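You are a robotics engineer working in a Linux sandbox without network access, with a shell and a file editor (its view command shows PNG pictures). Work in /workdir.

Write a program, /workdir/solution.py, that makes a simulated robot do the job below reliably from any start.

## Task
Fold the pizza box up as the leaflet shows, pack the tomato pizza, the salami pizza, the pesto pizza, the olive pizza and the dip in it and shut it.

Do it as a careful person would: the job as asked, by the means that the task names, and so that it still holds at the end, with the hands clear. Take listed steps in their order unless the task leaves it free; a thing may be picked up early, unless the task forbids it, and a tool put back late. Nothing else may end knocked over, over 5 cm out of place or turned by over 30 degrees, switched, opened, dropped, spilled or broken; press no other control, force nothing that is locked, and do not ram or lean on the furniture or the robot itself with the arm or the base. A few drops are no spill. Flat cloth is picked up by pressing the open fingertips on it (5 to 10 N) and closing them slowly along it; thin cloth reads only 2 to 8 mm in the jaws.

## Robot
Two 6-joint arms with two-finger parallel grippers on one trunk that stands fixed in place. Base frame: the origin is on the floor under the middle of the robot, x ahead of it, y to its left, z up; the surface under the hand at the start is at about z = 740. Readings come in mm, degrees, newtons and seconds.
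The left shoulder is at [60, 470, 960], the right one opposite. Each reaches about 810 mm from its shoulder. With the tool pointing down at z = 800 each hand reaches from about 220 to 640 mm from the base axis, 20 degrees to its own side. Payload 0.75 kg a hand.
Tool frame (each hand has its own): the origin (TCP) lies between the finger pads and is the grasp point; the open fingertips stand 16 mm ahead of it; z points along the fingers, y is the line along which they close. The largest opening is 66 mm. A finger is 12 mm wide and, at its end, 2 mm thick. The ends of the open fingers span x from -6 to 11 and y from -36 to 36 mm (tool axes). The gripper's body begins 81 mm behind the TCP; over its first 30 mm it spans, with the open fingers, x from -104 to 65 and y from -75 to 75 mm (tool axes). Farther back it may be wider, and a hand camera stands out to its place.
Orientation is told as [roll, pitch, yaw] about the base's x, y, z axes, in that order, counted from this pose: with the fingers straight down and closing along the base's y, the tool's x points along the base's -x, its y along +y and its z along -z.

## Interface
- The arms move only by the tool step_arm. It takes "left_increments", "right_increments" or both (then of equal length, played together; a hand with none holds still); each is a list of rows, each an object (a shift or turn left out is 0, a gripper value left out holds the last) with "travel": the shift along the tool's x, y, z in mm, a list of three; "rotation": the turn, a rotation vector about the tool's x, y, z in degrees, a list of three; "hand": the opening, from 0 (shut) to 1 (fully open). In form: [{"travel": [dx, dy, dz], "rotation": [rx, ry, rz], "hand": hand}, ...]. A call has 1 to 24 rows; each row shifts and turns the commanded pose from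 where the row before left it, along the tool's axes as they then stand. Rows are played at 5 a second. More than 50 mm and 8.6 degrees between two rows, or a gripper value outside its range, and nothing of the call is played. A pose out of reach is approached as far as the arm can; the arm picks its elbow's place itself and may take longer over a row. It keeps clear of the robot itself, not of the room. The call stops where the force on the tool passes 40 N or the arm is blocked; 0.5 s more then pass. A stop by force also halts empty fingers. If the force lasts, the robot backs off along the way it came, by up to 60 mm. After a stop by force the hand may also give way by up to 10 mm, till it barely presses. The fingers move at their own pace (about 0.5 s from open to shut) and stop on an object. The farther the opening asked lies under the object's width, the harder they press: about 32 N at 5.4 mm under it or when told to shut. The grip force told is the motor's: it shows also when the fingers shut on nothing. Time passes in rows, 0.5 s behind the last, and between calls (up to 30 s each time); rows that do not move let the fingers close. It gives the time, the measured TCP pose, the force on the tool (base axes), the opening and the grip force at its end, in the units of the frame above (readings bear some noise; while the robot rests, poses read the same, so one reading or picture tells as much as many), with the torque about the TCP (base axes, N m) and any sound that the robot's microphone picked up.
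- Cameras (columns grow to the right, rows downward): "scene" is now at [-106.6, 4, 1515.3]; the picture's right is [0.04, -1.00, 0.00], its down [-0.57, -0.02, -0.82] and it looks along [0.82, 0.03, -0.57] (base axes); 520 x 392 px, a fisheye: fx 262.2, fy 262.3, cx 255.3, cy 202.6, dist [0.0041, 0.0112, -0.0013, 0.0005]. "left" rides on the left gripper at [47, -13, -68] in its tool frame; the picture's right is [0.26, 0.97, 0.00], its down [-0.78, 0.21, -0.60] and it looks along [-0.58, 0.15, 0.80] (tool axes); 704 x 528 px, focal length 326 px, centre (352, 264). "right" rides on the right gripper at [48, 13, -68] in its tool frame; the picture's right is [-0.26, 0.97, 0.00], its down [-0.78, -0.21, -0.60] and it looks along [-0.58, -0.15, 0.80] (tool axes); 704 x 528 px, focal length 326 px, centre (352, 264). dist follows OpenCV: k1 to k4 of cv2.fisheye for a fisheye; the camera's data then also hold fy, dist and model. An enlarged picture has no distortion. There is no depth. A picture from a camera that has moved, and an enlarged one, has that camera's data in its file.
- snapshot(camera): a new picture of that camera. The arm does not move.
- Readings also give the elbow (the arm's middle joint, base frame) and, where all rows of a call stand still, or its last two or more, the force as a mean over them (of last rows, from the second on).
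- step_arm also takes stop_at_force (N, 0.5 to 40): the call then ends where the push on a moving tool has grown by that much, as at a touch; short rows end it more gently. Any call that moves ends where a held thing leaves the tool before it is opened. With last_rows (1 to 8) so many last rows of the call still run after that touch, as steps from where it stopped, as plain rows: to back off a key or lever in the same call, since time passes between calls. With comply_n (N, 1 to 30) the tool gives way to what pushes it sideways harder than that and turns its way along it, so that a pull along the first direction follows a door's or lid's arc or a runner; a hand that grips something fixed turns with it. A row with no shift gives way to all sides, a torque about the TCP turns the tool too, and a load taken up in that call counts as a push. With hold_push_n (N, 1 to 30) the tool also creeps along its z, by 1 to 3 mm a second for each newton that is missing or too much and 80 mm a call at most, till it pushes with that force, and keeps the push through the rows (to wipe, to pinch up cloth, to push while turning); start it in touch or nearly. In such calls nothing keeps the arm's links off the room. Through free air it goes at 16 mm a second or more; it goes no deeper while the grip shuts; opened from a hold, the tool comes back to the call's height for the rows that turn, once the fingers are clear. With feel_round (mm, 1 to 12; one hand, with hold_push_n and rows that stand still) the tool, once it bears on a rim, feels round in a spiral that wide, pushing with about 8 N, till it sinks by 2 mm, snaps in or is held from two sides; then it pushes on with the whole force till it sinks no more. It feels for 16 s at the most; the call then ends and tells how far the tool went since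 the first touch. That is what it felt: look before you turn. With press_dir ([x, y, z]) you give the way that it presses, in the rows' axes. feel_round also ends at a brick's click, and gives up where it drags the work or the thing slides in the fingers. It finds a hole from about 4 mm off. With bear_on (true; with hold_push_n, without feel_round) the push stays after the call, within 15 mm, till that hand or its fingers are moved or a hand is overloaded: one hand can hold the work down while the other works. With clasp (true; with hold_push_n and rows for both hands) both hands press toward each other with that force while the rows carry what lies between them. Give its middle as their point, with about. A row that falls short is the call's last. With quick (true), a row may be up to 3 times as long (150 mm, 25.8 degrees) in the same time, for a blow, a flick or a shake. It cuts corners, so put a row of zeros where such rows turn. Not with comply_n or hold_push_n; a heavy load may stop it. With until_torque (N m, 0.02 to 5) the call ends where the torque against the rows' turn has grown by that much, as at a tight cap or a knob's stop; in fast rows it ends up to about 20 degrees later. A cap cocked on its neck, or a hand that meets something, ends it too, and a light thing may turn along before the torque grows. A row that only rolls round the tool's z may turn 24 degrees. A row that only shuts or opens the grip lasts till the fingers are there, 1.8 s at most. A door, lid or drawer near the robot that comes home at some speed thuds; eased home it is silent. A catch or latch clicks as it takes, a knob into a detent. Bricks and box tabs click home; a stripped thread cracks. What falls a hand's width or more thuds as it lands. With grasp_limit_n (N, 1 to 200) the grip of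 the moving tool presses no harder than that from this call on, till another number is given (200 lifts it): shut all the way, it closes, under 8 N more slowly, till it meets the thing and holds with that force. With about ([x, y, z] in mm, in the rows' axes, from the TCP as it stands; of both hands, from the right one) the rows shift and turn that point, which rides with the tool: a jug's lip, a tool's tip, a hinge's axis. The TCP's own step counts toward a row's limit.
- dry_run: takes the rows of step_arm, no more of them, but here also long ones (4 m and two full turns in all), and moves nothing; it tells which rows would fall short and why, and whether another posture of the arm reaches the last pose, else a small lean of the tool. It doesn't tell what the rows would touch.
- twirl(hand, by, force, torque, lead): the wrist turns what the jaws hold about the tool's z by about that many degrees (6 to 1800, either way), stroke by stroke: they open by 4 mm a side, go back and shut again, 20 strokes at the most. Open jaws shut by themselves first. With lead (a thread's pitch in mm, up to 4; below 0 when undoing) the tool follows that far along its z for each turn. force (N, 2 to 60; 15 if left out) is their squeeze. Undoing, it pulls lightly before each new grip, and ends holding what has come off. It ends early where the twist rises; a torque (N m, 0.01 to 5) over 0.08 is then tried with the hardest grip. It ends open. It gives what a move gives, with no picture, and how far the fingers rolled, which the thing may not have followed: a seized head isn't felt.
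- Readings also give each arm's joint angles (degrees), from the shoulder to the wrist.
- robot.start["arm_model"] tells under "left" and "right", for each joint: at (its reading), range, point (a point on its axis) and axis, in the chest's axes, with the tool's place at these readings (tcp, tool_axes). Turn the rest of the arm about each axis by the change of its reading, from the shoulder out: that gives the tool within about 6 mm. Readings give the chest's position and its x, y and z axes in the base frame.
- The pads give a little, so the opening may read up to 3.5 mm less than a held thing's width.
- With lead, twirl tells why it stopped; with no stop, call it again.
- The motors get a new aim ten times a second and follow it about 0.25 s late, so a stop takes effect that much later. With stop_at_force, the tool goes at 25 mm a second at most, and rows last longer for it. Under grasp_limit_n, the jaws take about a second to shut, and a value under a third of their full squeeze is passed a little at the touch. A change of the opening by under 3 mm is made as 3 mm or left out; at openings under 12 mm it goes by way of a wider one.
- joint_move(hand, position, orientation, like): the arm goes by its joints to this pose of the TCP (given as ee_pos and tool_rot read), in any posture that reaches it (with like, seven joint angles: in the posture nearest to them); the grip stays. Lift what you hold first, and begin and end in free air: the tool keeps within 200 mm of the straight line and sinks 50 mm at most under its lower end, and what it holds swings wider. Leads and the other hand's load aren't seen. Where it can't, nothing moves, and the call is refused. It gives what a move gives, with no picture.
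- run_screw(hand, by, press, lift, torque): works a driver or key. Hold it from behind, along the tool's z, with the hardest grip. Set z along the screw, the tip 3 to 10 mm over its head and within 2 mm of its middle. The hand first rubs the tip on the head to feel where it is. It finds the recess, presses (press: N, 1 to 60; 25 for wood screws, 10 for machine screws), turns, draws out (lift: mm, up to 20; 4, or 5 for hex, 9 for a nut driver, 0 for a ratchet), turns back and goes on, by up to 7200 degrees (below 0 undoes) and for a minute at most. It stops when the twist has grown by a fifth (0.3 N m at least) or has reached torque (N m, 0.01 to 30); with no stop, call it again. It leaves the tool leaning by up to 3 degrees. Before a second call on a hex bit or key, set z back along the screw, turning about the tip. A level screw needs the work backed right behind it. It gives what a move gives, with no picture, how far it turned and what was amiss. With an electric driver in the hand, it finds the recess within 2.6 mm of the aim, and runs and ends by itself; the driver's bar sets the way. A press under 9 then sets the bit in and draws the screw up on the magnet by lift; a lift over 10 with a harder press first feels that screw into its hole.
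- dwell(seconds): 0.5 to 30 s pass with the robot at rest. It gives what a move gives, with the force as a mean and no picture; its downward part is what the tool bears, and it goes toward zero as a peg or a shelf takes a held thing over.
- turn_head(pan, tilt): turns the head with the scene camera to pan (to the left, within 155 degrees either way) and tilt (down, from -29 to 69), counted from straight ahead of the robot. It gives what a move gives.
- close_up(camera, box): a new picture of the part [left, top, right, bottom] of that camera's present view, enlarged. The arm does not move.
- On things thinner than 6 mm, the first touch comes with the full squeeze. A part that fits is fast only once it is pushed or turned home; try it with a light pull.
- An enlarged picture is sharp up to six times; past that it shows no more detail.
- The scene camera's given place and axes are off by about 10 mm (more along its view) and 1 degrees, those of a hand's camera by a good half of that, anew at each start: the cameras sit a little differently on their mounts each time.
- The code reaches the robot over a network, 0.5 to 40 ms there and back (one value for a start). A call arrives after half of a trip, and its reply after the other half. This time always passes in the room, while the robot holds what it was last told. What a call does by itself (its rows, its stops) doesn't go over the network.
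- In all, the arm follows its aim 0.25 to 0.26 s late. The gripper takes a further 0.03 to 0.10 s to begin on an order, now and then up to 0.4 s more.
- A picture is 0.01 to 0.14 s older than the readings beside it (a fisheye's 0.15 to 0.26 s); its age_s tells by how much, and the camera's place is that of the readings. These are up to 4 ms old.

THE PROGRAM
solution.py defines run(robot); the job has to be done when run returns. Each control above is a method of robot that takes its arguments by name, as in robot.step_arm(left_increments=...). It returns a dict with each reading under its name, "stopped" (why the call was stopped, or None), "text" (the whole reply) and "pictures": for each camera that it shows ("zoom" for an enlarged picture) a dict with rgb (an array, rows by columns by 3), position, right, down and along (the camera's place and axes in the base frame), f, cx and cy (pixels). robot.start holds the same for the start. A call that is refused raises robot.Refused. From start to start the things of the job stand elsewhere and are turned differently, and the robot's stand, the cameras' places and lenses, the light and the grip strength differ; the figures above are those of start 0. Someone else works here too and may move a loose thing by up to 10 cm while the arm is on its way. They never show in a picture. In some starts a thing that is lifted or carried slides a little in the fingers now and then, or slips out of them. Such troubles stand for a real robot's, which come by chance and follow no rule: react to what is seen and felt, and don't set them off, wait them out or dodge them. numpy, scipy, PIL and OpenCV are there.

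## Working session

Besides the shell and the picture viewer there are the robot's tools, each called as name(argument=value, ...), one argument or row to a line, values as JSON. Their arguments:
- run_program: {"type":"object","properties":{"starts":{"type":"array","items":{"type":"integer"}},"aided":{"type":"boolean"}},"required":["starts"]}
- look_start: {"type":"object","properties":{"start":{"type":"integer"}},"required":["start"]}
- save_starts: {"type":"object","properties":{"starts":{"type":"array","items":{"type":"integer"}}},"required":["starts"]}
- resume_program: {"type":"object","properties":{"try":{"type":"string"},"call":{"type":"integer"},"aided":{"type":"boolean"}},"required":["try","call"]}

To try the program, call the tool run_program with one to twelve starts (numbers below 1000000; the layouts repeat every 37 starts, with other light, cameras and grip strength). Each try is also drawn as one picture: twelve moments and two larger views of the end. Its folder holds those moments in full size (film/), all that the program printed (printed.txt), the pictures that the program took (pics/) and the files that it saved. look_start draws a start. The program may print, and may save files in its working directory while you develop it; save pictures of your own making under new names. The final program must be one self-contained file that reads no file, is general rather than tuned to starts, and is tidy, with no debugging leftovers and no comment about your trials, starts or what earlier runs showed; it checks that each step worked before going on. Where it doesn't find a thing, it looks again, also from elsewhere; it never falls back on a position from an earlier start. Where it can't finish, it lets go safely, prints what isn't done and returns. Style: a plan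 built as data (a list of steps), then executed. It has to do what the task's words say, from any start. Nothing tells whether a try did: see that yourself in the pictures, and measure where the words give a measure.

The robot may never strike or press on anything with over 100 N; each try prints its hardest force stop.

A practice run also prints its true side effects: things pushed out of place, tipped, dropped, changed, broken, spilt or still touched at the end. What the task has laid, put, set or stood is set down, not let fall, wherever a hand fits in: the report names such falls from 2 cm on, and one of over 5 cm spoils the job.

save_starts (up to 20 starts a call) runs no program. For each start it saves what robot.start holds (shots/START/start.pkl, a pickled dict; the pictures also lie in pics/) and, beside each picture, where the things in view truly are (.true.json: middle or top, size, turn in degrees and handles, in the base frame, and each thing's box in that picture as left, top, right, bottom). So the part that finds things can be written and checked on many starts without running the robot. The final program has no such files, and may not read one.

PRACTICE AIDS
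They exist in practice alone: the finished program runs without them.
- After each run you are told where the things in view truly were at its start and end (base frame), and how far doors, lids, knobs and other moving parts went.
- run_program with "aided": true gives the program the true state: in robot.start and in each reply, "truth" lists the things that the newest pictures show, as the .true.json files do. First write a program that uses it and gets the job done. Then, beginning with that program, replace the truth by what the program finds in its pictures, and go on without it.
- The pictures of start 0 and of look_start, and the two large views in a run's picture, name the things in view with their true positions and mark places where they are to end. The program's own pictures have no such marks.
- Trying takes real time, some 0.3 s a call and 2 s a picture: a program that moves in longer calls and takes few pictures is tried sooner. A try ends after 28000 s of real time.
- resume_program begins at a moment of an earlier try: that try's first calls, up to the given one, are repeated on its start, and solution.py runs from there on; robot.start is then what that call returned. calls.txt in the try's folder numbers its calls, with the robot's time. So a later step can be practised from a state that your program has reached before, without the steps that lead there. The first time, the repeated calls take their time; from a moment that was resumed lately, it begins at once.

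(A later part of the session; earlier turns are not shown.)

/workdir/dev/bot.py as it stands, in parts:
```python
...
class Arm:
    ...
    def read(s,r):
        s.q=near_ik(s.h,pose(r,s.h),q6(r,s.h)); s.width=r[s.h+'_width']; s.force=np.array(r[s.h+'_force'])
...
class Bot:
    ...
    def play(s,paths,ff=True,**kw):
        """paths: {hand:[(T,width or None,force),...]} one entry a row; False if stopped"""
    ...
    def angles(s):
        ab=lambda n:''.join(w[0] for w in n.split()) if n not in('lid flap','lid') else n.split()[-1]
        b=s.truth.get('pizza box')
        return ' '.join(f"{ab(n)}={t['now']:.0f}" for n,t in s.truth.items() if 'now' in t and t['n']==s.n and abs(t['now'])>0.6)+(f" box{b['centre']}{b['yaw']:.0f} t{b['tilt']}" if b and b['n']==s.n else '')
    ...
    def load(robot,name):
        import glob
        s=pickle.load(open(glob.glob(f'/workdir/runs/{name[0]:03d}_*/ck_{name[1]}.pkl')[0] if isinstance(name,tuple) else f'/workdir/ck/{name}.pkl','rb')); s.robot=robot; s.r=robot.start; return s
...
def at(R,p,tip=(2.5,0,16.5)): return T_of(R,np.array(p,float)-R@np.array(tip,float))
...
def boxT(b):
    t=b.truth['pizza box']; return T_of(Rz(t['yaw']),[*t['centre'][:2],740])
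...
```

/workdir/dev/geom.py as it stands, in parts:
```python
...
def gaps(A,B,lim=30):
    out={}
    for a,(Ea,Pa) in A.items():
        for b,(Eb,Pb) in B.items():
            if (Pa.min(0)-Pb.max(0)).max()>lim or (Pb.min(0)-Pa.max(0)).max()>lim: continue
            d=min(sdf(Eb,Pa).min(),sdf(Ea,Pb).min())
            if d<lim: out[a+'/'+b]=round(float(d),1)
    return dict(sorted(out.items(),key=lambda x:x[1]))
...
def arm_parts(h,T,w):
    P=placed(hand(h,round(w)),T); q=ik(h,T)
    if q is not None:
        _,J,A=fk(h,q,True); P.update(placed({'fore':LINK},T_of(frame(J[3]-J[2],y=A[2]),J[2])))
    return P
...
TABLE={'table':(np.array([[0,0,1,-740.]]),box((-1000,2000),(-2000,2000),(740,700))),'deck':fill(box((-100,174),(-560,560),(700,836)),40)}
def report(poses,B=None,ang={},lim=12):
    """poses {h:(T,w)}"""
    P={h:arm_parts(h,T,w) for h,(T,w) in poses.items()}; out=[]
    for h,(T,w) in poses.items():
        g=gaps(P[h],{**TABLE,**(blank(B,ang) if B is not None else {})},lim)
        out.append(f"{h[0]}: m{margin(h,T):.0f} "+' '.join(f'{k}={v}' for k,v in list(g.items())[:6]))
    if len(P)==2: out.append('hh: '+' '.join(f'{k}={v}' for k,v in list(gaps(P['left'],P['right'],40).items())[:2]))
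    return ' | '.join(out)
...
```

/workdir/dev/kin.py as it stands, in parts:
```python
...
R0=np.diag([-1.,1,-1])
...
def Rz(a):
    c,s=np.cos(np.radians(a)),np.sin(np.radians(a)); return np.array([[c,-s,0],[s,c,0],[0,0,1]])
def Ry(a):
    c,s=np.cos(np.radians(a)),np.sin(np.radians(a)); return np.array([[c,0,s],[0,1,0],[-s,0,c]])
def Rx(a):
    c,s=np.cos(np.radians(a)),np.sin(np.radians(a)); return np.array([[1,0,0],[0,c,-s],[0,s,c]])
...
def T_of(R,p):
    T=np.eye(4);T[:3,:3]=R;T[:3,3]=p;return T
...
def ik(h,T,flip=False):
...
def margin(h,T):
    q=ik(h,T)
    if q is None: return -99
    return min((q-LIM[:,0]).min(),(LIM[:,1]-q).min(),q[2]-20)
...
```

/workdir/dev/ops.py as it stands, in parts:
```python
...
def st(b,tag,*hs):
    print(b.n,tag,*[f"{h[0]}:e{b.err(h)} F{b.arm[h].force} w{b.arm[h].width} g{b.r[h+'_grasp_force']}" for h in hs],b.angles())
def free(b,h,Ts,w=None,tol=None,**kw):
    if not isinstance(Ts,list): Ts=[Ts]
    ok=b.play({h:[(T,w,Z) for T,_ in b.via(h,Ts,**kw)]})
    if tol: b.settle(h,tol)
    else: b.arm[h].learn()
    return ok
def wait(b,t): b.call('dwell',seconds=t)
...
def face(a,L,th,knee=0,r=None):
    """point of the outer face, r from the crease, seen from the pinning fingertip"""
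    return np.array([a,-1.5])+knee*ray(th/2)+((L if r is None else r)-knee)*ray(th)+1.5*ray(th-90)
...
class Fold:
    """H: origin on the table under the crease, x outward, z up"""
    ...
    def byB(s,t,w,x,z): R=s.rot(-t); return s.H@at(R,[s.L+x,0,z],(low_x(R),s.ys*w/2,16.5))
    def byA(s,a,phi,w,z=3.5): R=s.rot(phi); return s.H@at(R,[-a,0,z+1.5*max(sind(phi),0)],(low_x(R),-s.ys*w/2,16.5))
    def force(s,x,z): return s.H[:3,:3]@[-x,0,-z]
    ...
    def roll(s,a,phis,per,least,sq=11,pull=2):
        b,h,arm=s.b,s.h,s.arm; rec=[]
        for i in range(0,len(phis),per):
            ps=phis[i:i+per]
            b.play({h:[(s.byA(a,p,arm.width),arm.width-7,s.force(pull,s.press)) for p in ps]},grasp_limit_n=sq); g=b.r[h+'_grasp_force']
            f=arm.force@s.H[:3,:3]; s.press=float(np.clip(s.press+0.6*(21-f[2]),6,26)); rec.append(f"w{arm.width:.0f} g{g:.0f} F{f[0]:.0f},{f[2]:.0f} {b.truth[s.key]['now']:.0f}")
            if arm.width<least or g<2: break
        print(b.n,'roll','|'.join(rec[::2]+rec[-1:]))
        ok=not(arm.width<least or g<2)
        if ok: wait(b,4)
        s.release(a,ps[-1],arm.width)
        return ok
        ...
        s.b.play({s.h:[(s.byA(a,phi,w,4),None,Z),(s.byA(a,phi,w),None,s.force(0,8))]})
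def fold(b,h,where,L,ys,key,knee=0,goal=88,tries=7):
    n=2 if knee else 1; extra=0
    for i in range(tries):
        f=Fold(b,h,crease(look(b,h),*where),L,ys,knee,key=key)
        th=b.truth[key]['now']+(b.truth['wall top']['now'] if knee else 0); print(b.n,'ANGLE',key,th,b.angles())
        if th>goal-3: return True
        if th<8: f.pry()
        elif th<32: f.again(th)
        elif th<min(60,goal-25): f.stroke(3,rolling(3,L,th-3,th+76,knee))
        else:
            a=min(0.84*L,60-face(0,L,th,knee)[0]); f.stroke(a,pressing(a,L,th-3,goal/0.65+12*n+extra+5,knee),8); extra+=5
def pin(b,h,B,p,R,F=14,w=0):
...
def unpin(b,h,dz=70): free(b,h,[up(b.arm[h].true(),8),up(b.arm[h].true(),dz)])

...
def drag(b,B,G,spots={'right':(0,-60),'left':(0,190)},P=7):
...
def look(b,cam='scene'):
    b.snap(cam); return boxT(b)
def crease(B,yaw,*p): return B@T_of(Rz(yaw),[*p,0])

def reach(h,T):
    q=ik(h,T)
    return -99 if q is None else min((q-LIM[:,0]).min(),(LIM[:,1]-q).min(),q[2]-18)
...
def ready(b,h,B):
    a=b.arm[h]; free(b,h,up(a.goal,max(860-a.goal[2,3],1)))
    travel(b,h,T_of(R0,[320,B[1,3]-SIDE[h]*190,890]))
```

View /workdir/runs/052_start0/film.png

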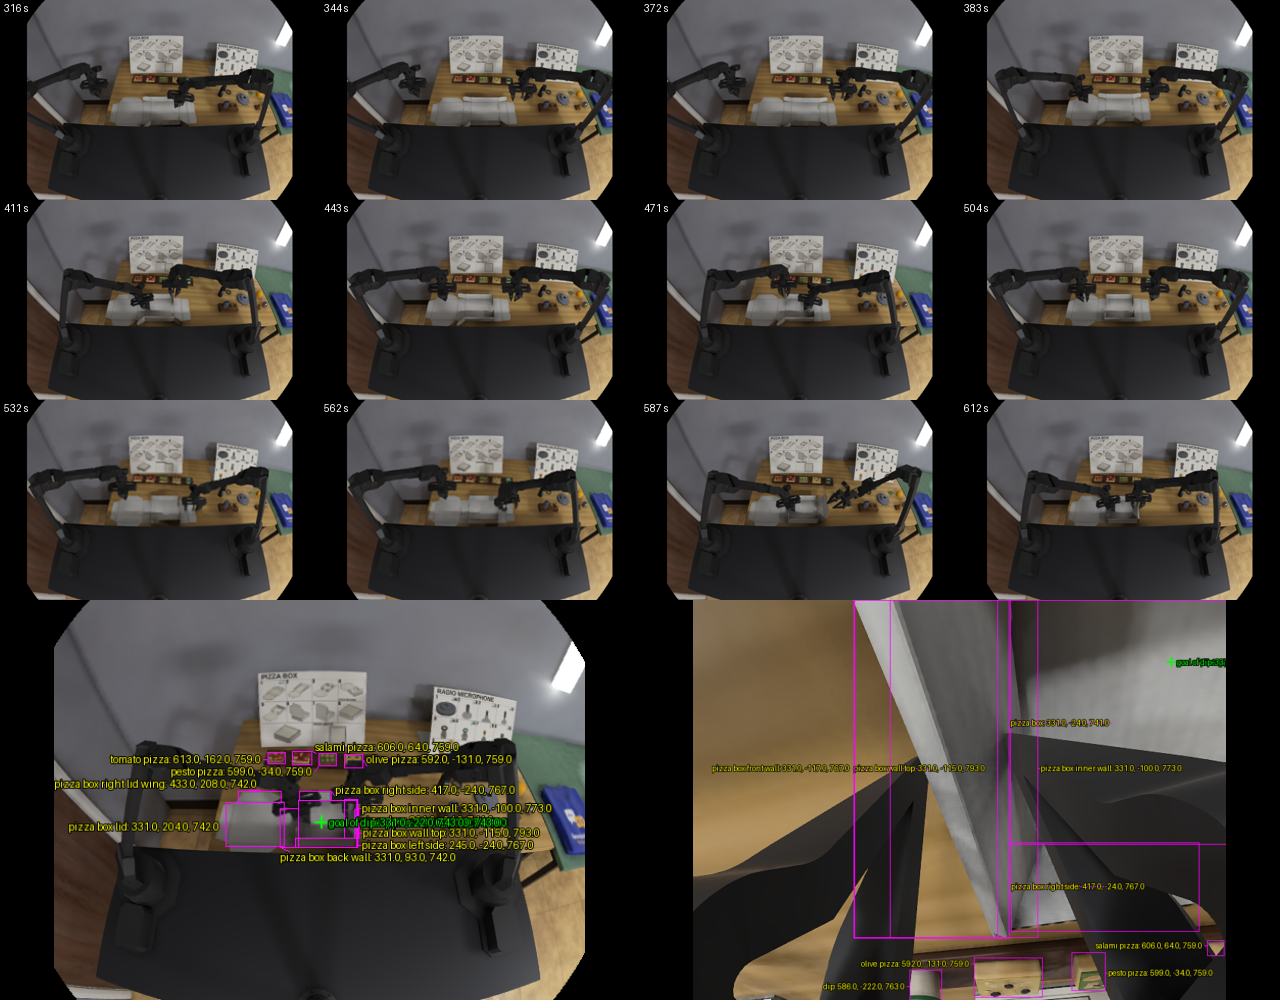

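```bash
cd /workdir && cat dev/geom.py && cat dev/kin.py && ls runs/052_start0/*.pkl && tail -5 runs/052_start0/calls.txt | cut -c1-200
```

```text
from kin import *
from scipy.spatial import ConvexHull
import itertools,functools
def box(x,y,z): return np.array(list(itertools.product(x,y,z)),float)
def fill(V,step=7):
    H=ConvexHull(V); P=[V]
    for s in H.simplices:
        a,b,c=V[s]; n=int(max(np.linalg.norm(a-b),np.linalg.norm(a-c),np.linalg.norm(c-b))/step)+1
        P.append(np.array([a+(b-a)*i/n+(c-a)*j/n for i in range(n+1) for j in range(n+1-i)]))
    P=np.vstack(P); _,i=np.unique(np.round(P/(step*0.6)),axis=0,return_index=True)
    return np.unique(np.round(H.equations,5),axis=0),np.vstack([V,P[i]])
@functools.lru_cache(None)
def hand(h,w):
    parts={}
    for s in (1,-1):
        V=np.vstack([box((-2.5,7.5),(0,1.5),(16.5,)),box((-19,21),(3.5,21),(-30,))]); V[:,1]=s*(V[:,1]+w/2); parts['tip+' if s>0 else 'tip-']=fill(V,3.5)
        V=np.vstack([box((-19,21),(3.5,21),(-30,)),box((-28,28),(4,26.5),(-48,-75))]); V[:,1]=s*(V[:,1]+w/2); parts['fin+' if s>0 else 'fin-']=fill(V)
    m=SIDE[h]
    parts['rail']=fill(box((-22,22),(-76,76),(-100,-75)),10)
    parts['cam']=fill(np.vstack([box((43,65),(3*m,26*m),(-94,-70)),box((20,),(-5,15*m),(-115,-100))]),10)
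    parts['dummy']=fill(np.vstack([box((-118,-65),(-21,21),(-140,-97)),box((-104,-30),(-21,21),(-125,-90))]),12)
    parts['motor']=fill(box((-33,33),(-33,33),(-235,-100)),14)
    return parts
def sdf(E,P): return (P@E[:,:3].T+E[:,3]).max(1)
def xf(T,P): return P@T[:3,:3].T+T[:3,3]
def placed(parts,T):
    return {k:(np.c_[E[:,:3]@T[:3,:3].T,E[:,3]-(E[:,:3]@T[:3,:3].T)@T[:3,3]],xf(T,P)) for k,(E,P) in parts.items()}
def gaps(A,B,lim=30):
    out={}
    for a,(Ea,Pa) in A.items():
        for b,(Eb,Pb) in B.items():
            if (Pa.min(0)-Pb.max(0)).max()>lim or (Pb.min(0)-Pa.max(0)).max()>lim: continue
            d=min(sdf(Eb,Pa).min(),sdf(Ea,Pb).min())
            if d<lim: out[a+'/'+b]=round(float(d),1)
    return dict(sorted(out.items(),key=lambda x:x[1]))
LINK=fill(box((-32,32),(-32,32),(0,300)),20)
def arm_parts(h,T,w):
    P=placed(hand(h,round(w)),T); q=ik(h,T)
    if q is not None:
        _,J,A=fk(h,q,True); P.update(placed({'fore':LINK},T_of(frame(J[3]-J[2],y=A[2]),J[2])))
    return P
def turn(p,axis,deg):
    R=Rot.from_rotvec(unit(axis)*deg,degrees=True).as_matrix(); p=np.array(p,float); return T_of(R,p-R@p)
def slab(pts): return fill(np.array([(u,v,z) for u,v in pts for z in (0,3)],float),6)
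def sym(pts): return pts+[(-u,v) for u,v in pts]
PAN={'base':(None,None,None,slab(sym([(86.5,-91.7),(86.5,91.5)]))),
 'fw':('base',(0,-91.7,1.5),(-1,0,0),slab(sym([(88,-91.7),(88,-141.8)]))),
 'wt':('fw',(0,-141.8,1.5),(-1,0,0),slab(sym([(84,-141.8),(84,-148.4)]))),
 'iw':('wt',(0,-148.4,1.5),(-1,0,0),slab(sym([(84,-148.4),(81,-196.4),(65,-199.4)]))),
 'bw':('base',(0,91.5,1.5),(1,0,0),slab(sym([(86,91.5),(86,141.5)]))),
 'lid':('bw',(0,141.5,1.5),(1,0,0),slab(sym([(82,141.5),(82,314.8)]))),
 'flap':('lid',(0,314.8,1.5),(1,0,0),slab(sym([(77,314.8),(65,356.3)])))}
for n,s in (('r',1),('l',-1)):
    m=lambda pts:slab([(s*u,v) for u,v in pts])
    PAN[n+'s']=('base',(s*86.5,0,1.5),(0,-s,0),m([(86.5,-90),(86.5,90),(136.5,-90),(136.5,90)]))
    PAN[n+'fe']=(n+'s',(0,-88.3,1.5),(-1,0,0),m([(89.6,-88.3),(134.4,-88.3),(134.4,-129),(124,-148),(89.6,-148)]))
    PAN[n+'be']=(n+'s',(0,88.3,1.5),(1,0,0),m([(89.6,88.3),(134.4,88.3),(134.4,128),(124,146),(89.6,146)]))
    PAN[n+'lw']=('lid',(s*82.1,0,1.5),(0,-s,0),m([(82,150),(98,157),(110,169),(119,183),(123.8,195),(123.8,292.5),(82,308.5)]))
def panelT(name,ang):
    par,p,ax,_=PAN[name]
    return np.eye(4) if par is None else panelT(par,ang)@turn(p,ax,ang.get(name,0))
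def blank(B,ang):
    out={}
    for n in PAN: out.update(placed({n:PAN[n][3]},B@panelT(n,ang)))
    return out
TABLE={'table':(np.array([[0,0,1,-740.]]),box((-1000,2000),(-2000,2000),(740,700))),'deck':fill(box((-100,174),(-560,560),(700,836)),40)}
def report(poses,B=None,ang={},lim=12):
    """poses {h:(T,w)}"""
    P={h:arm_parts(h,T,w) for h,(T,w) in poses.items()}; out=[]
    for h,(T,w) in poses.items():
        g=gaps(P[h],{**TABLE,**(blank(B,ang) if B is not None else {})},lim)
        out.append(f"{h[0]}: m{margin(h,T):.0f} "+' '.join(f'{k}={v}' for k,v in list(g.items())[:6]))
    if len(P)==2: out.append('hh: '+' '.join(f'{k}={v}' for k,v in list(gaps(P['left'],P['right'],40).items())[:2]))
    return ' | '.join(out)
def render(poses,B,ang,views=((0,90),(0,0),(90,0),(35,30)),size=420,span=560,centre=None):
    import cv2
    parts=[(v[1],(190,190,190)) for v in blank(B,ang).values()]
    for h,(T,w) in poses.items(): parts+=[(v[1],(200,120,60) if h=='left' else (60,120,200)) for v in arm_parts(h,T,w).values()]
    c=(B@[0,30,70,1])[:3] if centre is None else centre; ims=[]
    for az,el in views:
        R=Rz(az)@Ry(el); im=np.full((size,size,3),255,np.uint8)
        for P,col in sorted(parts,key=lambda p:-((p[0].mean(0)-c)@R)[0]):
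            q=(P-c)@R; xy=(size/2-q[:,1:]*size/span).astype(np.int32); H=cv2.convexHull(xy)
            ov=im.copy(); cv2.fillConvexPoly(ov,H,col); im=cv2.addWeighted(ov,0.7,im,0.3,0); cv2.polylines(im,[H],True,(0,0,0),1)
        ims.append(im)
    return np.hstack(ims)
import numpy as np
from scipy.spatial.transform import Rotation as Rot
R0=np.diag([-1.,1,-1])
SIDE={'left':-1,'right':1}
def rot_of(rpy): return Rot.from_euler('xyz',rpy,degrees=True).as_matrix()@R0
def rpy_of(R): return Rot.from_matrix(R@R0.T).as_euler('xyz',degrees=True)
def Rz(a):
    c,s=np.cos(np.radians(a)),np.sin(np.radians(a)); return np.array([[c,-s,0],[s,c,0],[0,0,1]])
def Ry(a):
    c,s=np.cos(np.radians(a)),np.sin(np.radians(a)); return np.array([[c,0,s],[0,1,0],[-s,0,c]])
def Rx(a):
    c,s=np.cos(np.radians(a)),np.sin(np.radians(a)); return np.array([[1,0,0],[0,c,-s],[0,s,c]])
def unit(v): v=np.array(v,float); return v/np.linalg.norm(v)
def T_of(R,p):
    T=np.eye(4);T[:3,:3]=R;T[:3,3]=p;return T
def fk(h,q,full=False):
    s=SIDE[h]; sh=np.array([60,-470.*s,960])
    A=Rz(s*q[0]); B=A@Ry(q[1]); el=sh+B@[60,0,300]
    C=B@Ry(q[2]); wr=el+C@[0,0,300]
    D=C@Rz(s*q[3]); E=D@Ry(q[4]); F=E@Rz(s*q[5]); p=wr+F@[0,0,200]
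    if full: return T_of(F,p),np.array([sh,sh,el,wr,wr,wr]),np.array([[0,0,s],A[:,1],A[:,1],s*C[:,2],D[:,1],s*E[:,2]])
    return T_of(F,p)
LIM=np.array([[-175,175],[-104,70],[2,178],[-175,175],[-105,126],[-175,175]])
def ik(h,T,flip=False):
    s=SIDE[h]; w=T[:3,3]-200*T[:3,2]-[60,-470.*s,960]
    az=np.degrees(np.arctan2(w[1],w[0])); r=np.hypot(w[0],w[1]); d=np.hypot(r,w[2]); L=np.hypot(60,300)
    c=(d*d-L*L-9e4)/(600*L)
    if abs(c)>1: return None
    b=np.arccos(c); up=np.degrees(np.arctan2(r,w[2])-np.arctan2(300*np.sin(b),L+300*np.cos(b)))
    q2=up-11.31; q4=np.degrees(b)+11.31
    M=(Rz(az)@Ry(q2+q4)).T@T[:3,:3]
    g=-1 if flip else 1
    q6=g*np.degrees(np.arccos(np.clip(M[2,2],-1,1))); q5=np.degrees(np.arctan2(g*M[1,2],g*M[0,2])); q7=np.degrees(np.arctan2(g*M[2,1],-g*M[2,0]))
    return np.array([s*az,q2,q4,s*q5,q6,s*q7])
def margin(h,T):
    q=ik(h,T)
    if q is None: return -99
    return min((q-LIM[:,0]).min(),(LIM[:,1]-q).min(),q[2]-20)
def frame(z,x=None,y=None):
    z=unit(z)
    if x is not None: y=unit(np.cross(z,x)); x=np.cross(y,z)
    else: x=unit(np.cross(y,z)); y=np.cross(z,x)
    return np.stack([x,y,z],1)
def q6(r,h): return np.delete(np.array(r[h+'_joint angles'],float),2)
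def pose(r,h): return T_of(rot_of(r[h+'_tool_rot']),r[h+'_ee_pos'])
def interp(A,B,t):
    rv=Rot.from_matrix(A[:3,:3].T@B[:3,:3]).as_rotvec()
    return T_of(A[:3,:3]@Rot.from_rotvec(rv*t).as_matrix(),A[:3,3]+(B[:3,3]-A[:3,3])*t)
def dist(A,B):
    return np.linalg.norm(A[:3,3]-B[:3,3]),np.degrees(np.linalg.norm(Rot.from_matrix(A[:3,:3].T@B[:3,:3]).as_rotvec()))
def row(A,B):
    D=np.linalg.inv(A)@B
    return {'travel':[float(v) for v in D[:3,3]],'rotation':[float(v) for v in Rot.from_matrix(D[:3,:3]).as_rotvec(degrees=True)]}
runs/052_start0/ck_219.pkl
runs/052_start0/ck_229.pkl
runs/052_start0/ck_243.pkl
runs/052_start0/ck_257.pkl
runs/052_start0/ck_272.pkl
runs/052_start0/ck_287.pkl
runs/052_start0/ck_288.pkl
runs/052_start0/ck_300.pkl
runs/052_start0/ck_309.pkl
runs/052_start0/ck_319.pkl
runs/052_start0/ck_336.pkl
runs/052_start0/ck_339.pkl
runs/052_start0/ck_354.pkl
runs/052_start0/ck_371.pkl
368 608.7 s step_arm
369 609.8 s step_arm
370 610.9 s step_arm
371 611.0 s snapshot
372 612.1 s step_arm
```

```bash
cd /workdir && cat > t1.py <<'E'
import sys; sys.path.insert(0,'dev')
from geom import *
from bot import at
B=T_of(Rz(0),[331,-24,740]); ang=dict(fw=90,wt=75,iw=105,rs=90,ls=90,rfe=90,lfe=90,rbe=90,lbe=90)
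def tip(R,p,w=0,s=0): return B@at(R,p,(2.5,s*w/2,16.5))
res=[]
for ur in (0,):
  TR=tip(R0,[ur,-88.4,22]); PR=arm_parts('right',TR,10)
  for ul in (-70,-55,55,70):
    for lx in (-20,-35,-45):
      for ly in (-35,-20,0,20,35):
        for yaw in (-90,-60,-30,0,30,60,90,180):
            R=Rx(lx)@Ry(ly)@Rz(yaw)@R0; T=tip(R,[ul,-87,56])
            m=margin('left',T)
            if m<3: continue
            PL=arm_parts('left',T,0); g=gaps(PL,PR,40); d=min(g.values()) if g else 40
            gt=gaps(PL,TABLE,40); dt=min(gt.values()) if gt else 40
            if d>5 and dt>5: res.append((round(np.degrees(np.arccos(-R[2,2]))),d,dt,ur,ul,lx,ly,yaw,round(m)))
res.sort(key=lambda r:(r[0],-r[1]))
for r in res[:45]: print(r)
E
time python3 t1.py
```

```text
(28, 5.6, 12.6, 0, -70, -20, -20, 180, 23)
real	0m3.587s
user	0m3.649s
sys	0m0.048s
```

```bash
cd /workdir && cat > t1.py <<'E'
import sys; sys.path.insert(0,'dev')
from geom import *
from bot import at
B=T_of(Rz(0),[345,-24,740]); ang=dict(fw=90,wt=75,iw=105,rs=90,ls=90,rfe=90,lfe=90,rbe=90,lbe=90)
def tip(R,p,w=0,s=0): return B@at(R,p,(2.5,s*w/2,16.5))
res=[]
for ur,pr,fl in [(u,p,f) for u,p in ((-50,0),(-40,10),(50,0),(40,20),(0,30),(0,-20)) for f in (0,180)]:
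  TR=tip(Ry(pr)@Rz(fl)@R0,[ur,-88.4,22]); PR=arm_parts('right',TR,10); gt=gaps(PR,TABLE,40)
  mr=margin('right',TR); print(ur,pr,fl,round(mr),gt)
  if mr<3 or (gt and min(gt.values())<5): continue
  for ul in (-60,-30,0,30,60):
    for lx in (0,-20,-35):
      for ly in (-30,-15,0,15,30):
        for yaw in (-90,-45,0,45,90,135,180,-135):
            R=Rx(lx)@Ry(ly)@Rz(yaw)@R0; T=tip(R,[ul,-87,56])
            m=margin('left',T)
            if m<3: continue
            PL=arm_parts('left',T,0); gt=gaps(PL,TABLE,40); dt=min(gt.values()) if gt else 40
            if dt<5: continue
            g=gaps(PL,PR,40); d=min(g.values()) if g else 40
            if d>8: res.append((round(np.degrees(np.arccos(-R[2,2]))),d,dt,ur,pr,fl,ul,lx,ly,yaw,round(m)))
res.sort(key=lambda r:(r[0],-r[1]))
for r in res[:45]: print(r)
print(len(res))
E
time python3 t1.py
```

```text
-50 0 0 38 {'tip+/table': 22.0, 'tip-/table': 22.0}
-50 0 180 38 {'tip+/table': 22.0, 'tip-/table': 22.0, 'dummy/deck': 32.5}
-40 10 0 34 {'tip+/table': 21.1, 'tip-/table': 21.1}
-40 10 180 34 {'tip+/table': 21.1, 'tip-/table': 21.1}
50 0 0 29 {'tip+/table': 22.0, 'tip-/table': 22.0}
50 0 180 29 {'tip+/table': 22.0, 'tip-/table': 22.0}
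40 20 0 19 {'tip+/table': 20.3, 'tip-/table': 20.3}
40 20 180 20 {'tip+/table': 20.3, 'tip-/table': 20.3}
0 30 0 18 {'tip+/table': 19.5, 'tip-/table': 19.5}
0 30 180 19 {'tip+/table': 19.5, 'tip-/table': 19.5}
0 -20 0 38 {'tip+/table': 20.3, 'tip-/table': 20.3}
0 -20 180 38 {'dummy/deck': 11.6, 'tip+/table': 20.3, 'tip-/table': 20.3}
(20, 13.7, 35.8, 40, 20, 0, -60, -20, 0, -135, 18)
(20, 10.8, 35.1, 40, 20, 0, -60, -20, 0, 135, 11)
(20, 10.4, 40, 40, 20, 0, -60, -20, 0, 180, 19)
(20, 10.0, 40, 40, 20, 0, -60, -20, 0, 45, 19)
(20, 8.1, 40, 40, 20, 0, -60, -20, 0, -45, 18)
(25, 29.8, 22.9, 40, 20, 0, -60, -20, -15, 180, 22)
(25, 29.5, 28.2, 40, 20, 0, -60, -20, -15, 0, 22)
(25, 29.3, 15.5, 40, 20, 0, -60, -20, -15, -135, 22)
(25, 28.5, 19.9, 40, 20, 0, -60, -20, -15, 45, 22)
(25, 26.9, 25.4, 40, 20, 0, -60, -20, -15, -45, 22)
(25, 26.3, 12.2, 40, 20, 0, -60, -20, -15, 135, 22)
(25, 24.2, 16.8, 40, 20, 0, -60, -20, -15, -90, 22)
(25, 24.2, 16.2, 40, 20, 0, -60, -20, -15, 90, 3)
(25, 23.2, 16.2, 50, 0, 0, -60, -20, -15, 90, 3)
(25, 22.5, 16.8, 50, 0, 0, -60, -20, -15, -90, 22)
(25, 22.4, 28.2, 0, 30, 0, -60, -20, -15, 0, 22)
(25, 21.2, 12.2, 50, 0, 0, -60, -20, -15, 135, 22)
(25, 21.1, 15.5, 0, 30, 0, -60, -20, -15, -135, 22)
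(25, 20.2, 15.5, 50, 0, 0, -60, -20, -15, -135, 22)
(25, 20.1, 25.4, 0, 30, 0, -60, -20, -15, -45, 22)
(25, 19.9, 19.9, 0, 30, 0, -60, -20, -15, 45, 22)
(25, 18.7, 19.9, 50, 0, 0, -60, -20, -15, 45, 22)
(25, 18.7, 22.9, 50, 0, 0, -60, -20, -15, 180, 22)
(25, 16.7, 22.9, 0, 30, 0, -60, -20, -15, 180, 22)
(25, 16.4, 22.9, 40, 20, 180, -60, -20, -15, 180, 22)
(25, 16.1, 40, 40, 20, 0, -30, -20, -15, -135, 20)
(25, 15.5, 12.2, 0, 30, 0, -60, -20, -15, 135, 22)
(25, 14.7, 16.2, 0, 30, 0, -60, -20, -15, 90, 3)
(25, 14.6, 16.8, 0, 30, 0, -60, -20, -15, -90, 22)
(25, 13.9, 40, 40, 20, 0, -30, -20, -15, 45, 20)
(25, 12.1, 15.0, 40, 20, 0, -30, -20, -15, 135, 20)
(25, 11.4, 38.5, 40, 20, 0, -30, -20, -15, -90, 19)
(25, 11.3, 22.9, 0, 30, 180, -60, -20, -15, 180, 22)
(25, 11.2, 40, 40, 20, 0, -30, -20, -15, 0, 20)
(25, 11.1, 38.5, 40, 20, 0, -30, -20, -15, 90, 8)
(25, 11.1, 21.3, 40, 20, 0, -30, -20, -15, 180, 20)
(25, 10.1, 40, 40, 20, 0, -30, -20, -15, -45, 19)
(25, 9.5, 21.3, 50, 0, 0, -30, -20, -15, 180, 20)
(25, 8.6, 21.3, 0, 30, 0, -30, -20, -15, 180, 20)
(30, 40, 6.8, 50, 0, 0, -60, 0, -30, 45, 6)
(30, 40, 6.8, 40, 20, 0, -60, 0, -30, 45, 6)
(30, 40, 6.8, 0, 30, 0, -60, 0, -30, 45, 6)
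(30, 35.7, 19.3, 40, 20, 0, -30, 0, -30, 90, 3)
(30, 35.5, 10.6, 40, 20, 0, -60, 0, -30, 0, 5)
(30, 31.7, 10.6, 0, 30, 0, -60, 0, -30, 0, 5)
174
real	0m25.924s
user	0m26.063s
sys	0m0.052s
```

```bash
cd /workdir && cat > solution.py <<'E'
import sys
sys.path.insert(0,'/workdir/dev')
from ops import *
def run(robot):
    b=Bot.load(robot,(52,371)); h='right'; B=boxT(b); f=Fold(b,h,crease(B,-90,0,-91.7),0,-1)
    b.play({h:[(f.byB(0,9.6,1.5,22),0,f.force(0,0))]*2},grasp_limit_n=8); st(b,'light',h)
    for z in (18,14,10):
        b.play({h:[(f.byB(0,9.6,1.5,z),0,f.force(0,8))]*2},grasp_limit_n=8); st(b,f'z{z}',h)
    b.play({h:[(f.byB(0,16,1.5,20),16,Z)]*2},grasp_limit_n=200); st(b,'open',h)
    b.play({h:[(f.byB(0,16,1.5,z),16,Z) for z in (28,34,38,38)]},grasp_limit_n=200); st(b,'up',h)
    b.play({h:[(f.byB(0,10,1.5,38),7,Z)]*3},grasp_limit_n=200); st(b,'close',h)
    for z in (35,32,29,26,22):
        b.play({h:[(f.byB(0,10,1.5,z),7,f.force(0,12))]*2},grasp_limit_n=200); st(b,f'z{z}',h)
    look(b,h)
    b.play({h:[(f.byB(0,24,8,24),24,Z)]*3},grasp_limit_n=200); st(b,'open',h)
E
```

```text
(no output)
```

resume_program(
  try="runs/052_start0",
  call=371,
  aided=true,
)

```text
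start 0: the program ran to its end; ended at 625 s after 14 calls; force stops 0; side effects: supper box is still touched; picture: runs/053_start0/film.png
truly, at the start (base frame, mm): pizza box middle [361.0, -110.0, 741.0], turned -4.0 degrees; tomato pizza middle [613.0, 162.0, 759.0], turned -91.0 degrees; pizza box inside top [361.0, -108.0, 743.0], turned -4.0 degrees; salami pizza middle [606.0, 64.0, 759.0], turned -96.0 degrees; pesto pizza middle [599.0, -34.0, 759.0], turned -92.0 degrees; olive pizza middle [592.0, -131.0, 759.0], turned -97.0 degrees; dip middle [586.0, -222.0, 763.0], turned -94.0 degrees; pizza box lid middle [378.0, 118.0, 741.0], turned to 0.0 degrees (shut 90.0, open 0.0); pizza box left lid wing middle [277.0, 129.0, 741.0], turned to 0.0 degrees (shut 90.0, open 0.0); pizza box front wall middle [352.0, -226.0, 741.0], turned to -0.0 degrees (shut 90.0, open 0.0); pizza box left side middle [250.0, -101.0, 741.0], turned to 0.0 degrees (shut 90.0, open 0.0); pizza box back wall middle [370.0, 7.0, 741.0], turned to -0.0 degrees (shut 90.0, open 0.0); pizza box left front ear middle [241.0, -218.0, 741.0], turned to -0.0 degrees (shut 90.0, open 0.0); pizza box wall top middle [350.0, -254.0, 741.0], turned to -0.0 degrees (shut 90.0, open 0.0); pizza box left back ear middle [259.0, 15.0, 741.0], turned to 0.0 degrees (shut 90.0, open 0.0); pizza box lid flap middle [387.0, 225.0, 741.0], turned to 0.0 degrees (shut 90.0, open 0.0)
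truly, at the end (base frame, mm): pizza box middle [332.0, -24.0, 741.0], turned 0.0 degrees; tomato pizza middle [613.0, 162.0, 759.0], turned -91.0 degrees; pizza box inside top [332.0, -22.0, 743.0], turned 0.0 degrees; salami pizza middle [606.0, 64.0, 759.0], turned -96.0 degrees; pesto pizza middle [599.0, -34.0, 759.0], turned -92.0 degrees; olive pizza middle [592.0, -131.0, 759.0], turned -97.0 degrees; dip middle [586.0, -222.0, 763.0], turned -94.0 degrees; pizza box wall top middle [332.0, -112.0, 792.0], turned to 76.4 degrees (shut 90.0, open 0.0); pizza box inner wall middle [332.0, -108.0, 768.0], turned to 102.6 degrees (shut 90.0, open 0.0); pizza box front wall middle [332.0, -115.0, 767.0], turned to 89.6 degrees (shut 90.0, open 0.0); pizza box back wall middle [331.0, 93.0, 742.0], turned to 0.0 degrees (shut 90.0, open 0.0); pizza box right back ear middle [390.0, 65.0, 767.0], turned to 90.1 degrees (shut 90.0, open 0.0); pizza box right side middle [418.0, -23.0, 767.0], turned to 89.6 degrees (shut 90.0, open 0.0); pizza box left side middle [246.0, -24.0, 767.0], turned to 91.5 degrees (shut 90.0, open 0.0); pizza box lid middle [330.0, 205.0, 742.0], turned to -0.0 degrees (shut 90.0, open 0.0); pizza box right lid wing middle [432.0, 209.0, 742.0], turned to 0.1 degrees (shut 90.0, open 0.0)
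truly, parts that move: pizza box lid turns from 90 (shut) to 0 (open) degrees: 0 at the start, 0 to 0 on the way, -0 at the end; pizza box left lid wing turns from 90 (shut) to 0 (open) degrees: 0 at the start, 0 to 0.1 on the way, 0.1 at the end; pizza box front wall turns from 90 (shut) to 0 (open) degrees: -0 at the start, -0.1 to 90.5 on the way, 89.6 at the end; pizza box left side turns from 90 (shut) to 0 (open) degrees: 0 at the start, 0 to 94.8 on the way, 91.5 at the end; pizza box back wall turns from 90 (shut) to 0 (open) degrees: -0 at the start, -0 to -0 on the way, 0 at the end; pizza box left front ear turns from 90 (shut) to 0 (open) degrees: -0 at the start, -40.4 to 152.4 on the way, 89.6 at the end; pizza box wall top turns from 90 (shut) to 0 (open) degrees: -0 at the start, -0 to 77.2 on the way, 76.4 at the end; pizza box left back ear turns from 90 (shut) to 0 (open) degrees: 0 at the start, -39.8 to 151.7 on the way, 88.7 at the end
372 light r:e[3.8 0.1 4. ] F[-4.1 -2.  -7.1] w8.7 g10.1 fw=90 ls=92 wt=70 iw=110 rfe=90 rs=91 rbe=90 box[331.0, -24.0, 742.0]0 t0
373 z18 r:e[ 3.9 -0.5  3.3] F[ 0.7  2.6 14.1] w9.2 g8.6 fw=90 ls=92 wt=74 iw=106 rfe=90 rs=91 rbe=90 box[331.0, -24.0, 741.0]0 t0
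374 z14 r:e[ 4.1 -0.5  3.4] F[ 0.   2.5 14.8] w9.4 g9.8 fw=90 ls=92 wt=74 iw=106 rfe=90 rs=91 rbe=90 box[331.0, -24.0, 741.0]0 t0
375 z10 r:e[ 4.3 -0.2  3.1] F[ 1.3  3.9 14.4] w9.2 g8.6 fw=90 ls=92 wt=75 iw=106 rfe=90 rs=91 rbe=90 box[331.0, -24.0, 741.0]0 t0
376 open r:e[ 3.3 -1.2  0.7] F[-1.2 -0.1 -1.8] w16.1 g0.1 fw=90 ls=92 wt=73 iw=106 rfe=90 rs=91 rbe=90 box[331.0, -24.0, 741.0]0 t0
377 up r:e[ 3.9 -1.2  1.4] F[-0.9 -0.6 -2.1] w16.1 g0.1 fw=90 ls=92 wt=73 iw=106 rfe=90 rs=91 rbe=90 box[331.0, -24.0, 741.0]0 t0
378 close r:e[ 4.4 -0.2  1.6] F[3.2 6.1 0.8] w8.8 g12.0 fw=90 ls=92 wt=72 iw=108 rfe=90 rs=90 rbe=90 box[332.0, -24.0, 741.0]0 t0
379 z35 r:e[ 4.6 -0.1  4.2] F[ 0.5  3.7 18.9] w8.8 g12.8 fw=90 ls=92 wt=75 iw=105 rfe=90 rs=90 rbe=90 box[332.0, -24.0, 741.0]0 t0
380 z32 r:e[ 4.7 -0.3  5.4] F[-0.7  3.4 20.4] w9.0 g12.6 fw=90 ls=92 wt=76 iw=104 rfe=90 rs=90 rbe=90 box[332.0, -24.0, 741.0]0 t0
381 z29 r:e[ 4.8 -0.2  5.8] F[-0.1  3.  20.7] w9.1 g13.5 fw=90 ls=92 wt=76 iw=104 rfe=90 rs=90 rbe=90 box[332.0, -24.0, 741.0]0 t0
382 z26 r:e[ 5.  -0.3  5.7] F[-0.9  2.4 21.1] w9.2 g14.0 fw=90 ls=92 wt=77 iw=104 rfe=90 rs=90 rbe=90 box[332.0, -24.0, 741.0]0 t0
383 z22 r:e[ 5.1 -0.4  6.3] F[ 0.2  1.5 21.5] w9.2 g13.1 fw=90 ls=92 wt=77 iw=103 rfe=90 rs=90 rbe=90 box[332.0, -24.0, 741.0]0 t0
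385 open r:e[ 5.  -2.   2.4] F[ 0.   1.  -1.6] w24.1 g0.0 fw=90 ls=92 wt=76 iw=103 rs=90 rbe=90 box[332.0, -24.0, 741.0]0 t0
```

```bash
cd /workdir && cat > solution.py <<'E'
import sys
sys.path.insert(0,'/workdir/dev')
from ops import *
def run(robot):
    b=Bot.load(robot,(53,384)); h='right'; B=boxT(b); f=Fold(b,h,crease(B,-90,0,-91.7),0,-1)
    b.play({h:[(f.byB(0,24,8,24),24,Z)]*3},grasp_limit_n=200); st(b,'open',h)
    free(b,h,f.byB(0,24,8,80)); 
    L=lambda z:B@at(R0,[0,-87.5,z])
    free(b,h,[L(75),L(62)],0,tol=1); st(b,'over',h)
    for F in (5,10,15,20,26):
        b.play({h:[(L(53),0,[0,0,-F])]*2}); st(b,f'F{F}',h)
    free(b,h,L(90)); st(b,'off',h); unpin(b,'left'); ready(b,'left',B); ready(b,h,B); look(b); wait(b,10); print(b.angles())
E
```

```text
(no output)
```

resume_program(
  try="runs/053_start0",
  call=384,
  aided=true,
)

```text
start 0: the program crashed; ended at 635 s after 12 calls; force stops 1, the hardest at 41 N; side effects: supper box is still touched; supper box roll is still touched; picture: runs/054_start0/film.png
truly, at the start (base frame, mm): pizza box middle [361.0, -110.0, 741.0], turned -4.0 degrees; tomato pizza middle [613.0, 162.0, 759.0], turned -91.0 degrees; pizza box inside top [361.0, -108.0, 743.0], turned -4.0 degrees; salami pizza middle [606.0, 64.0, 759.0], turned -96.0 degrees; pesto pizza middle [599.0, -34.0, 759.0], turned -92.0 degrees; olive pizza middle [592.0, -131.0, 759.0], turned -97.0 degrees; dip middle [586.0, -222.0, 763.0], turned -94.0 degrees; pizza box lid middle [378.0, 118.0, 741.0], turned to 0.0 degrees (shut 90.0, open 0.0); pizza box left lid wing middle [277.0, 129.0, 741.0], turned to 0.0 degrees (shut 90.0, open 0.0); pizza box front wall middle [352.0, -226.0, 741.0],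 turned to -0.0 degrees (shut 90.0, open 0.0); pizza box left side middle [250.0, -101.0, 741.0], turned to 0.0 degrees (shut 90.0, open 0.0); pizza box back wall middle [370.0, 7.0, 741.0], turned to -0.0 degrees (shut 90.0, open 0.0); pizza box left front ear middle [241.0, -218.0, 741.0], turned to -0.0 degrees (shut 90.0, open 0.0); pizza box wall top middle [350.0, -254.0, 741.0], turned to -0.0 degrees (shut 90.0, open 0.0); pizza box left back ear middle [259.0, 15.0, 741.0], turned to 0.0 degrees (shut 90.0, open 0.0); pizza box lid flap middle [387.0, 225.0, 741.0], turned to 0.0 degrees (shut 90.0, open 0.0)
truly, at the end (base frame, mm): pizza box middle [332.0, -24.0, 741.0], turned 0.0 degrees; tomato pizza middle [613.0, 162.0, 759.0], turned -91.0 degrees; pizza box inside top [332.0, -22.0, 743.0], turned 0.0 degrees; salami pizza middle [606.0, 64.0, 759.0], turned -96.0 degrees; pesto pizza middle [599.0, -34.0, 759.0], turned -92.0 degrees; olive pizza middle [592.0, -131.0, 759.0], turned -97.0 degrees; pizza box wall top middle [332.0, -112.0, 792.0], turned to 89.9 degrees (shut 90.0, open 0.0); pizza box inner wall middle [332.0, -108.0, 767.0], turned to 89.3 degrees (shut 90.0, open 0.0); pizza box front wall middle [332.0, -116.0, 767.0], turned to 89.4 degrees (shut 90.0, open 0.0); pizza box back wall middle [331.0, 93.0, 742.0], turned to 0.0 degrees (shut 90.0, open 0.0); pizza box left back ear middle [273.0, 65.0, 766.0], turned to 88.7 degrees (shut 90.0, open 0.0); pizza box right side middle [418.0, -23.0, 767.0], turned to 89.6 degrees (shut 90.0, open 0.0); pizza box left side middle [246.0, -24.0, 767.0], turned to 91.4 degrees (shut 90.0, open 0.0); pizza box lid middle [330.0, 204.0, 742.0], turned to -0.0 degrees (shut 90.0,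 open 0.0); pizza box right lid wing middle [432.0, 208.0, 742.0], turned to 0.1 degrees (shut 90.0, open 0.0); pizza box left lid wing middle [229.0, 207.0, 742.0], turned to 0.1 degrees (shut 90.0, open 0.0)
truly, parts that move: pizza box lid turns from 90 (shut) to 0 (open) degrees: 0 at the start, 0 to 0 on the way, -0 at the end; pizza box left lid wing turns from 90 (shut) to 0 (open) degrees: 0 at the start, 0 to 0.1 on the way, 0.1 at the end; pizza box front wall turns from 90 (shut) to 0 (open) degrees: -0 at the start, -0 to 90.3 on the way, 89.4 at the end; pizza box left side turns from 90 (shut) to 0 (open) degrees: 0 at the start, 0 to 91.5 on the way, 91.4 at the end; pizza box back wall turns from 90 (shut) to 0 (open) degrees: -0 at the start, -0 to -0 on the way, 0 at the end; pizza box left front ear turns from 90 (shut) to 0 (open) degrees: -0 at the start, -0 to -0 on the way, -0 at the end; pizza box wall top turns from 90 (shut) to 0 (open) degrees: -0 at the start, -0 to 89.9 on the way, 89.9 at the end; pizza box left back ear turns from 90 (shut) to 0 (open) degrees: 0 at the start, 0 to 88.7 on the way, 88.7 at the end
385 open r:e[ 4.8 -2.7  1.4] F[-0.6  0.  -2.2] w24.1 g0.2 fw=90 ls=92 wt=76 lbe=89 iw=103 rs=90 box[332.0, -24.0, 741.0]0 t0
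391 over r:e[0.  0.3 0.3] F[-1.9 -2.3  0.5] w0.0 g24.6 fw=90 ls=92 wt=76 lbe=89 iw=103 rs=90 box[332.0, -24.0, 741.0]0 t0
392 F5 r:e[-0.8 -1.2  0.7] F[-0.1  1.  13.8] w0.0 g24.7 fw=90 ls=92 wt=78 lbe=89 iw=101 rs=90 box[332.0, -24.0, 741.0]0 t0
  # 393 ['heard: click, click']
393 F10 r:e[-0.7 -0.9  0.5] F[ 0.2  3.3 24. ] w0.0 g24.3 fw=90 ls=92 wt=80 lbe=89 iw=99 rs=90 box[332.0, -24.0, 741.0]0 t0
394 F15 r:e[-0.6 -0.9  0.5] F[ 2.2  1.8 30.3] w0.0 g24.5 fw=90 ls=92 wt=80 lbe=89 iw=99 rs=90 box[332.0, -24.0, 741.0]0 t0
395 F20 r:e[-0.8 -1.2  0.3] F[ 3.5  4.2 36.2] w0.0 g23.7 fw=90 ls=92 wt=86 lbe=89 iw=93 rs=90 box[332.0, -24.0, 741.0]0 t0
STOPPED 396 stopped in row 2 (right hand): the force on the tool passed its limit at 41 N (the reading
Traceback (most recent call last):
  File "solution.py", line 11, in run
    b.play({h:[(L(53),0,[0,0,-F])]*2}); st(b,f'F{F}',h)
    ~~~~~~^^^^^^^^^^^^^^^^^^^^^^^^^^^^
  File "/workdir/dev/bot.py", line 78, in play
    if s.__dict__.get('strict',True): raise RuntimeError('stopped')
                                      ^^^^^^^^^^^^^^^^^^^^^^^^^^^^^
RuntimeError: stopped
```

```bash
cd /workdir && python3 - <<'E'
import re
s=open('dev/ops.py').read()
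s=s.replace("if arm.width<least or g<2: break","if arm.width<least or (g<2 and i>per): break")
s=s.replace("def fold(b,h,where,L,ys,key,knee=0,goal=88,tries=7):","def fold(b,h,where,L,ys,key,knee=0,goal=88,tries=7,amax=99):")
s=s.replace("a=min(0.84*L,60-face(0,L,th,knee)[0])","a=min(0.84*L,60-face(0,L,th,knee)[0],amax)")
open('dev/ops.py','w').write(s)
E
cat > solution.py <<'E'
import sys
sys.path.insert(0,'/workdir/dev')
from ops import *
def run(robot):
    b=Bot.load(robot,(53,384)); h='right'; B=boxT(b); f=Fold(b,h,crease(B,-90,0,-91.7),0,-1)
    b.play({h:[(f.byB(0,24,8,24),24,Z)]*3},grasp_limit_n=200); st(b,'open',h)
    free(b,h,f.byB(0,24,8,80)); 
    L=lambda z:B@at(R0,[0,-87.5,z])
    free(b,h,[L(75),L(62)],0,tol=1); st(b,'over',h)
    for F in (5,10,15,18,20):
        b.play({h:[(L(53),0,[0,0,-F])]*2}); st(b,f'F{F}',h)
    free(b,h,L(90)); st(b,'off',h); unpin(b,'left'); ready(b,'left',B); ready(b,h,B); B=look(b); print(b.angles())
    drag(b,B,T_of(Rz(0),[358,-50,740]),{'right':(0,-30),'left':(0,220)}); ready(b,'left',B); ready(b,h,B)
    fold(b,'left',(180,-82.1,245),41.7,1,'left lid wing',goal=88); ready(b,'left',B)
    fold(b,'left',(0,82.1,245),41.7,1,'right lid wing',goal=88,amax=25); ready(b,'left',B)
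    fold(b,'left',(90,0,314.8),41.5,1,'lid flap',goal=70); ready(b,'left',B); look(b); print(b.angles())
E
cat > t1.py <<'E'
import sys; sys.path.insert(0,'dev')
from ops import *
import geom
B=T_of(I3,[358,-50,740])
class D: arm={'left':None}
for name,where,L in (('near',(180,-82.1,245),41.7),('far',(0,82.1,245),41.7),('flap',(90,0,314.8),41.5)):
  for ys in (1,-1):
    f=Fold(D,'left',crease(B,*where),L,ys)
    print(name,ys,[round(reach('left',f.byA(a,p,w))) for a,p,w in ((9,-5,58),(9,40,45),(30,0,60),(30,49,15))],geom.report({'left':(f.byA(9,-5,58),58)},lim=40),np.round(ik('left',f.byA(9,0,58))))
E
python3 t1.py
```

```text
near 1 [20, 29, 33, 19] l: m20 rail/deck=-2.6 tip+/table=-1.7 tip-/table=3.5 fin+/deck=17.9 tip+/deck=22.6 motor/deck=37.9 [ 54.  23. 124.  -0.  33. 144.]
near -1 [47, 29, 45, 18] l: m47 rail/deck=-2.6 tip-/table=-1.7 tip+/table=3.5 fin-/deck=17.9 tip-/deck=22.6 motor/deck=37.9 [ 55.  24. 123.  -0.  33. -35.]
far 1 [25, 37, 30, 35] l: m25 tip+/table=-1.7 tip-/table=3.5 [ 35.  43.  84.  -0.  53. -55.]
far -1 [25, 31, 30, 35] l: m25 tip-/table=-1.7 tip+/table=3.5 [ 34.  42.  85.  -0.  53. 124.]
flap 1 [45, 28, 44, 18] l: m45 tip+/table=-1.7 tip-/table=3.5 [ 32.  25. 120.  -0.  35.  32.]
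flap -1 [17, 28, 30, 18] l: m17 tip-/table=-1.7 tip+/table=3.5 [  32.   25.  121.   -0.   34. -148.]
```

```bash
cd /workdir && sed -i "s/\[358,-50,740\]/[368,-50,740]/; s/(180,-82.1,245),41.7,1,/(180,-82.1,245),41.7,-1,/" solution.py
```

```text
(no output)
```

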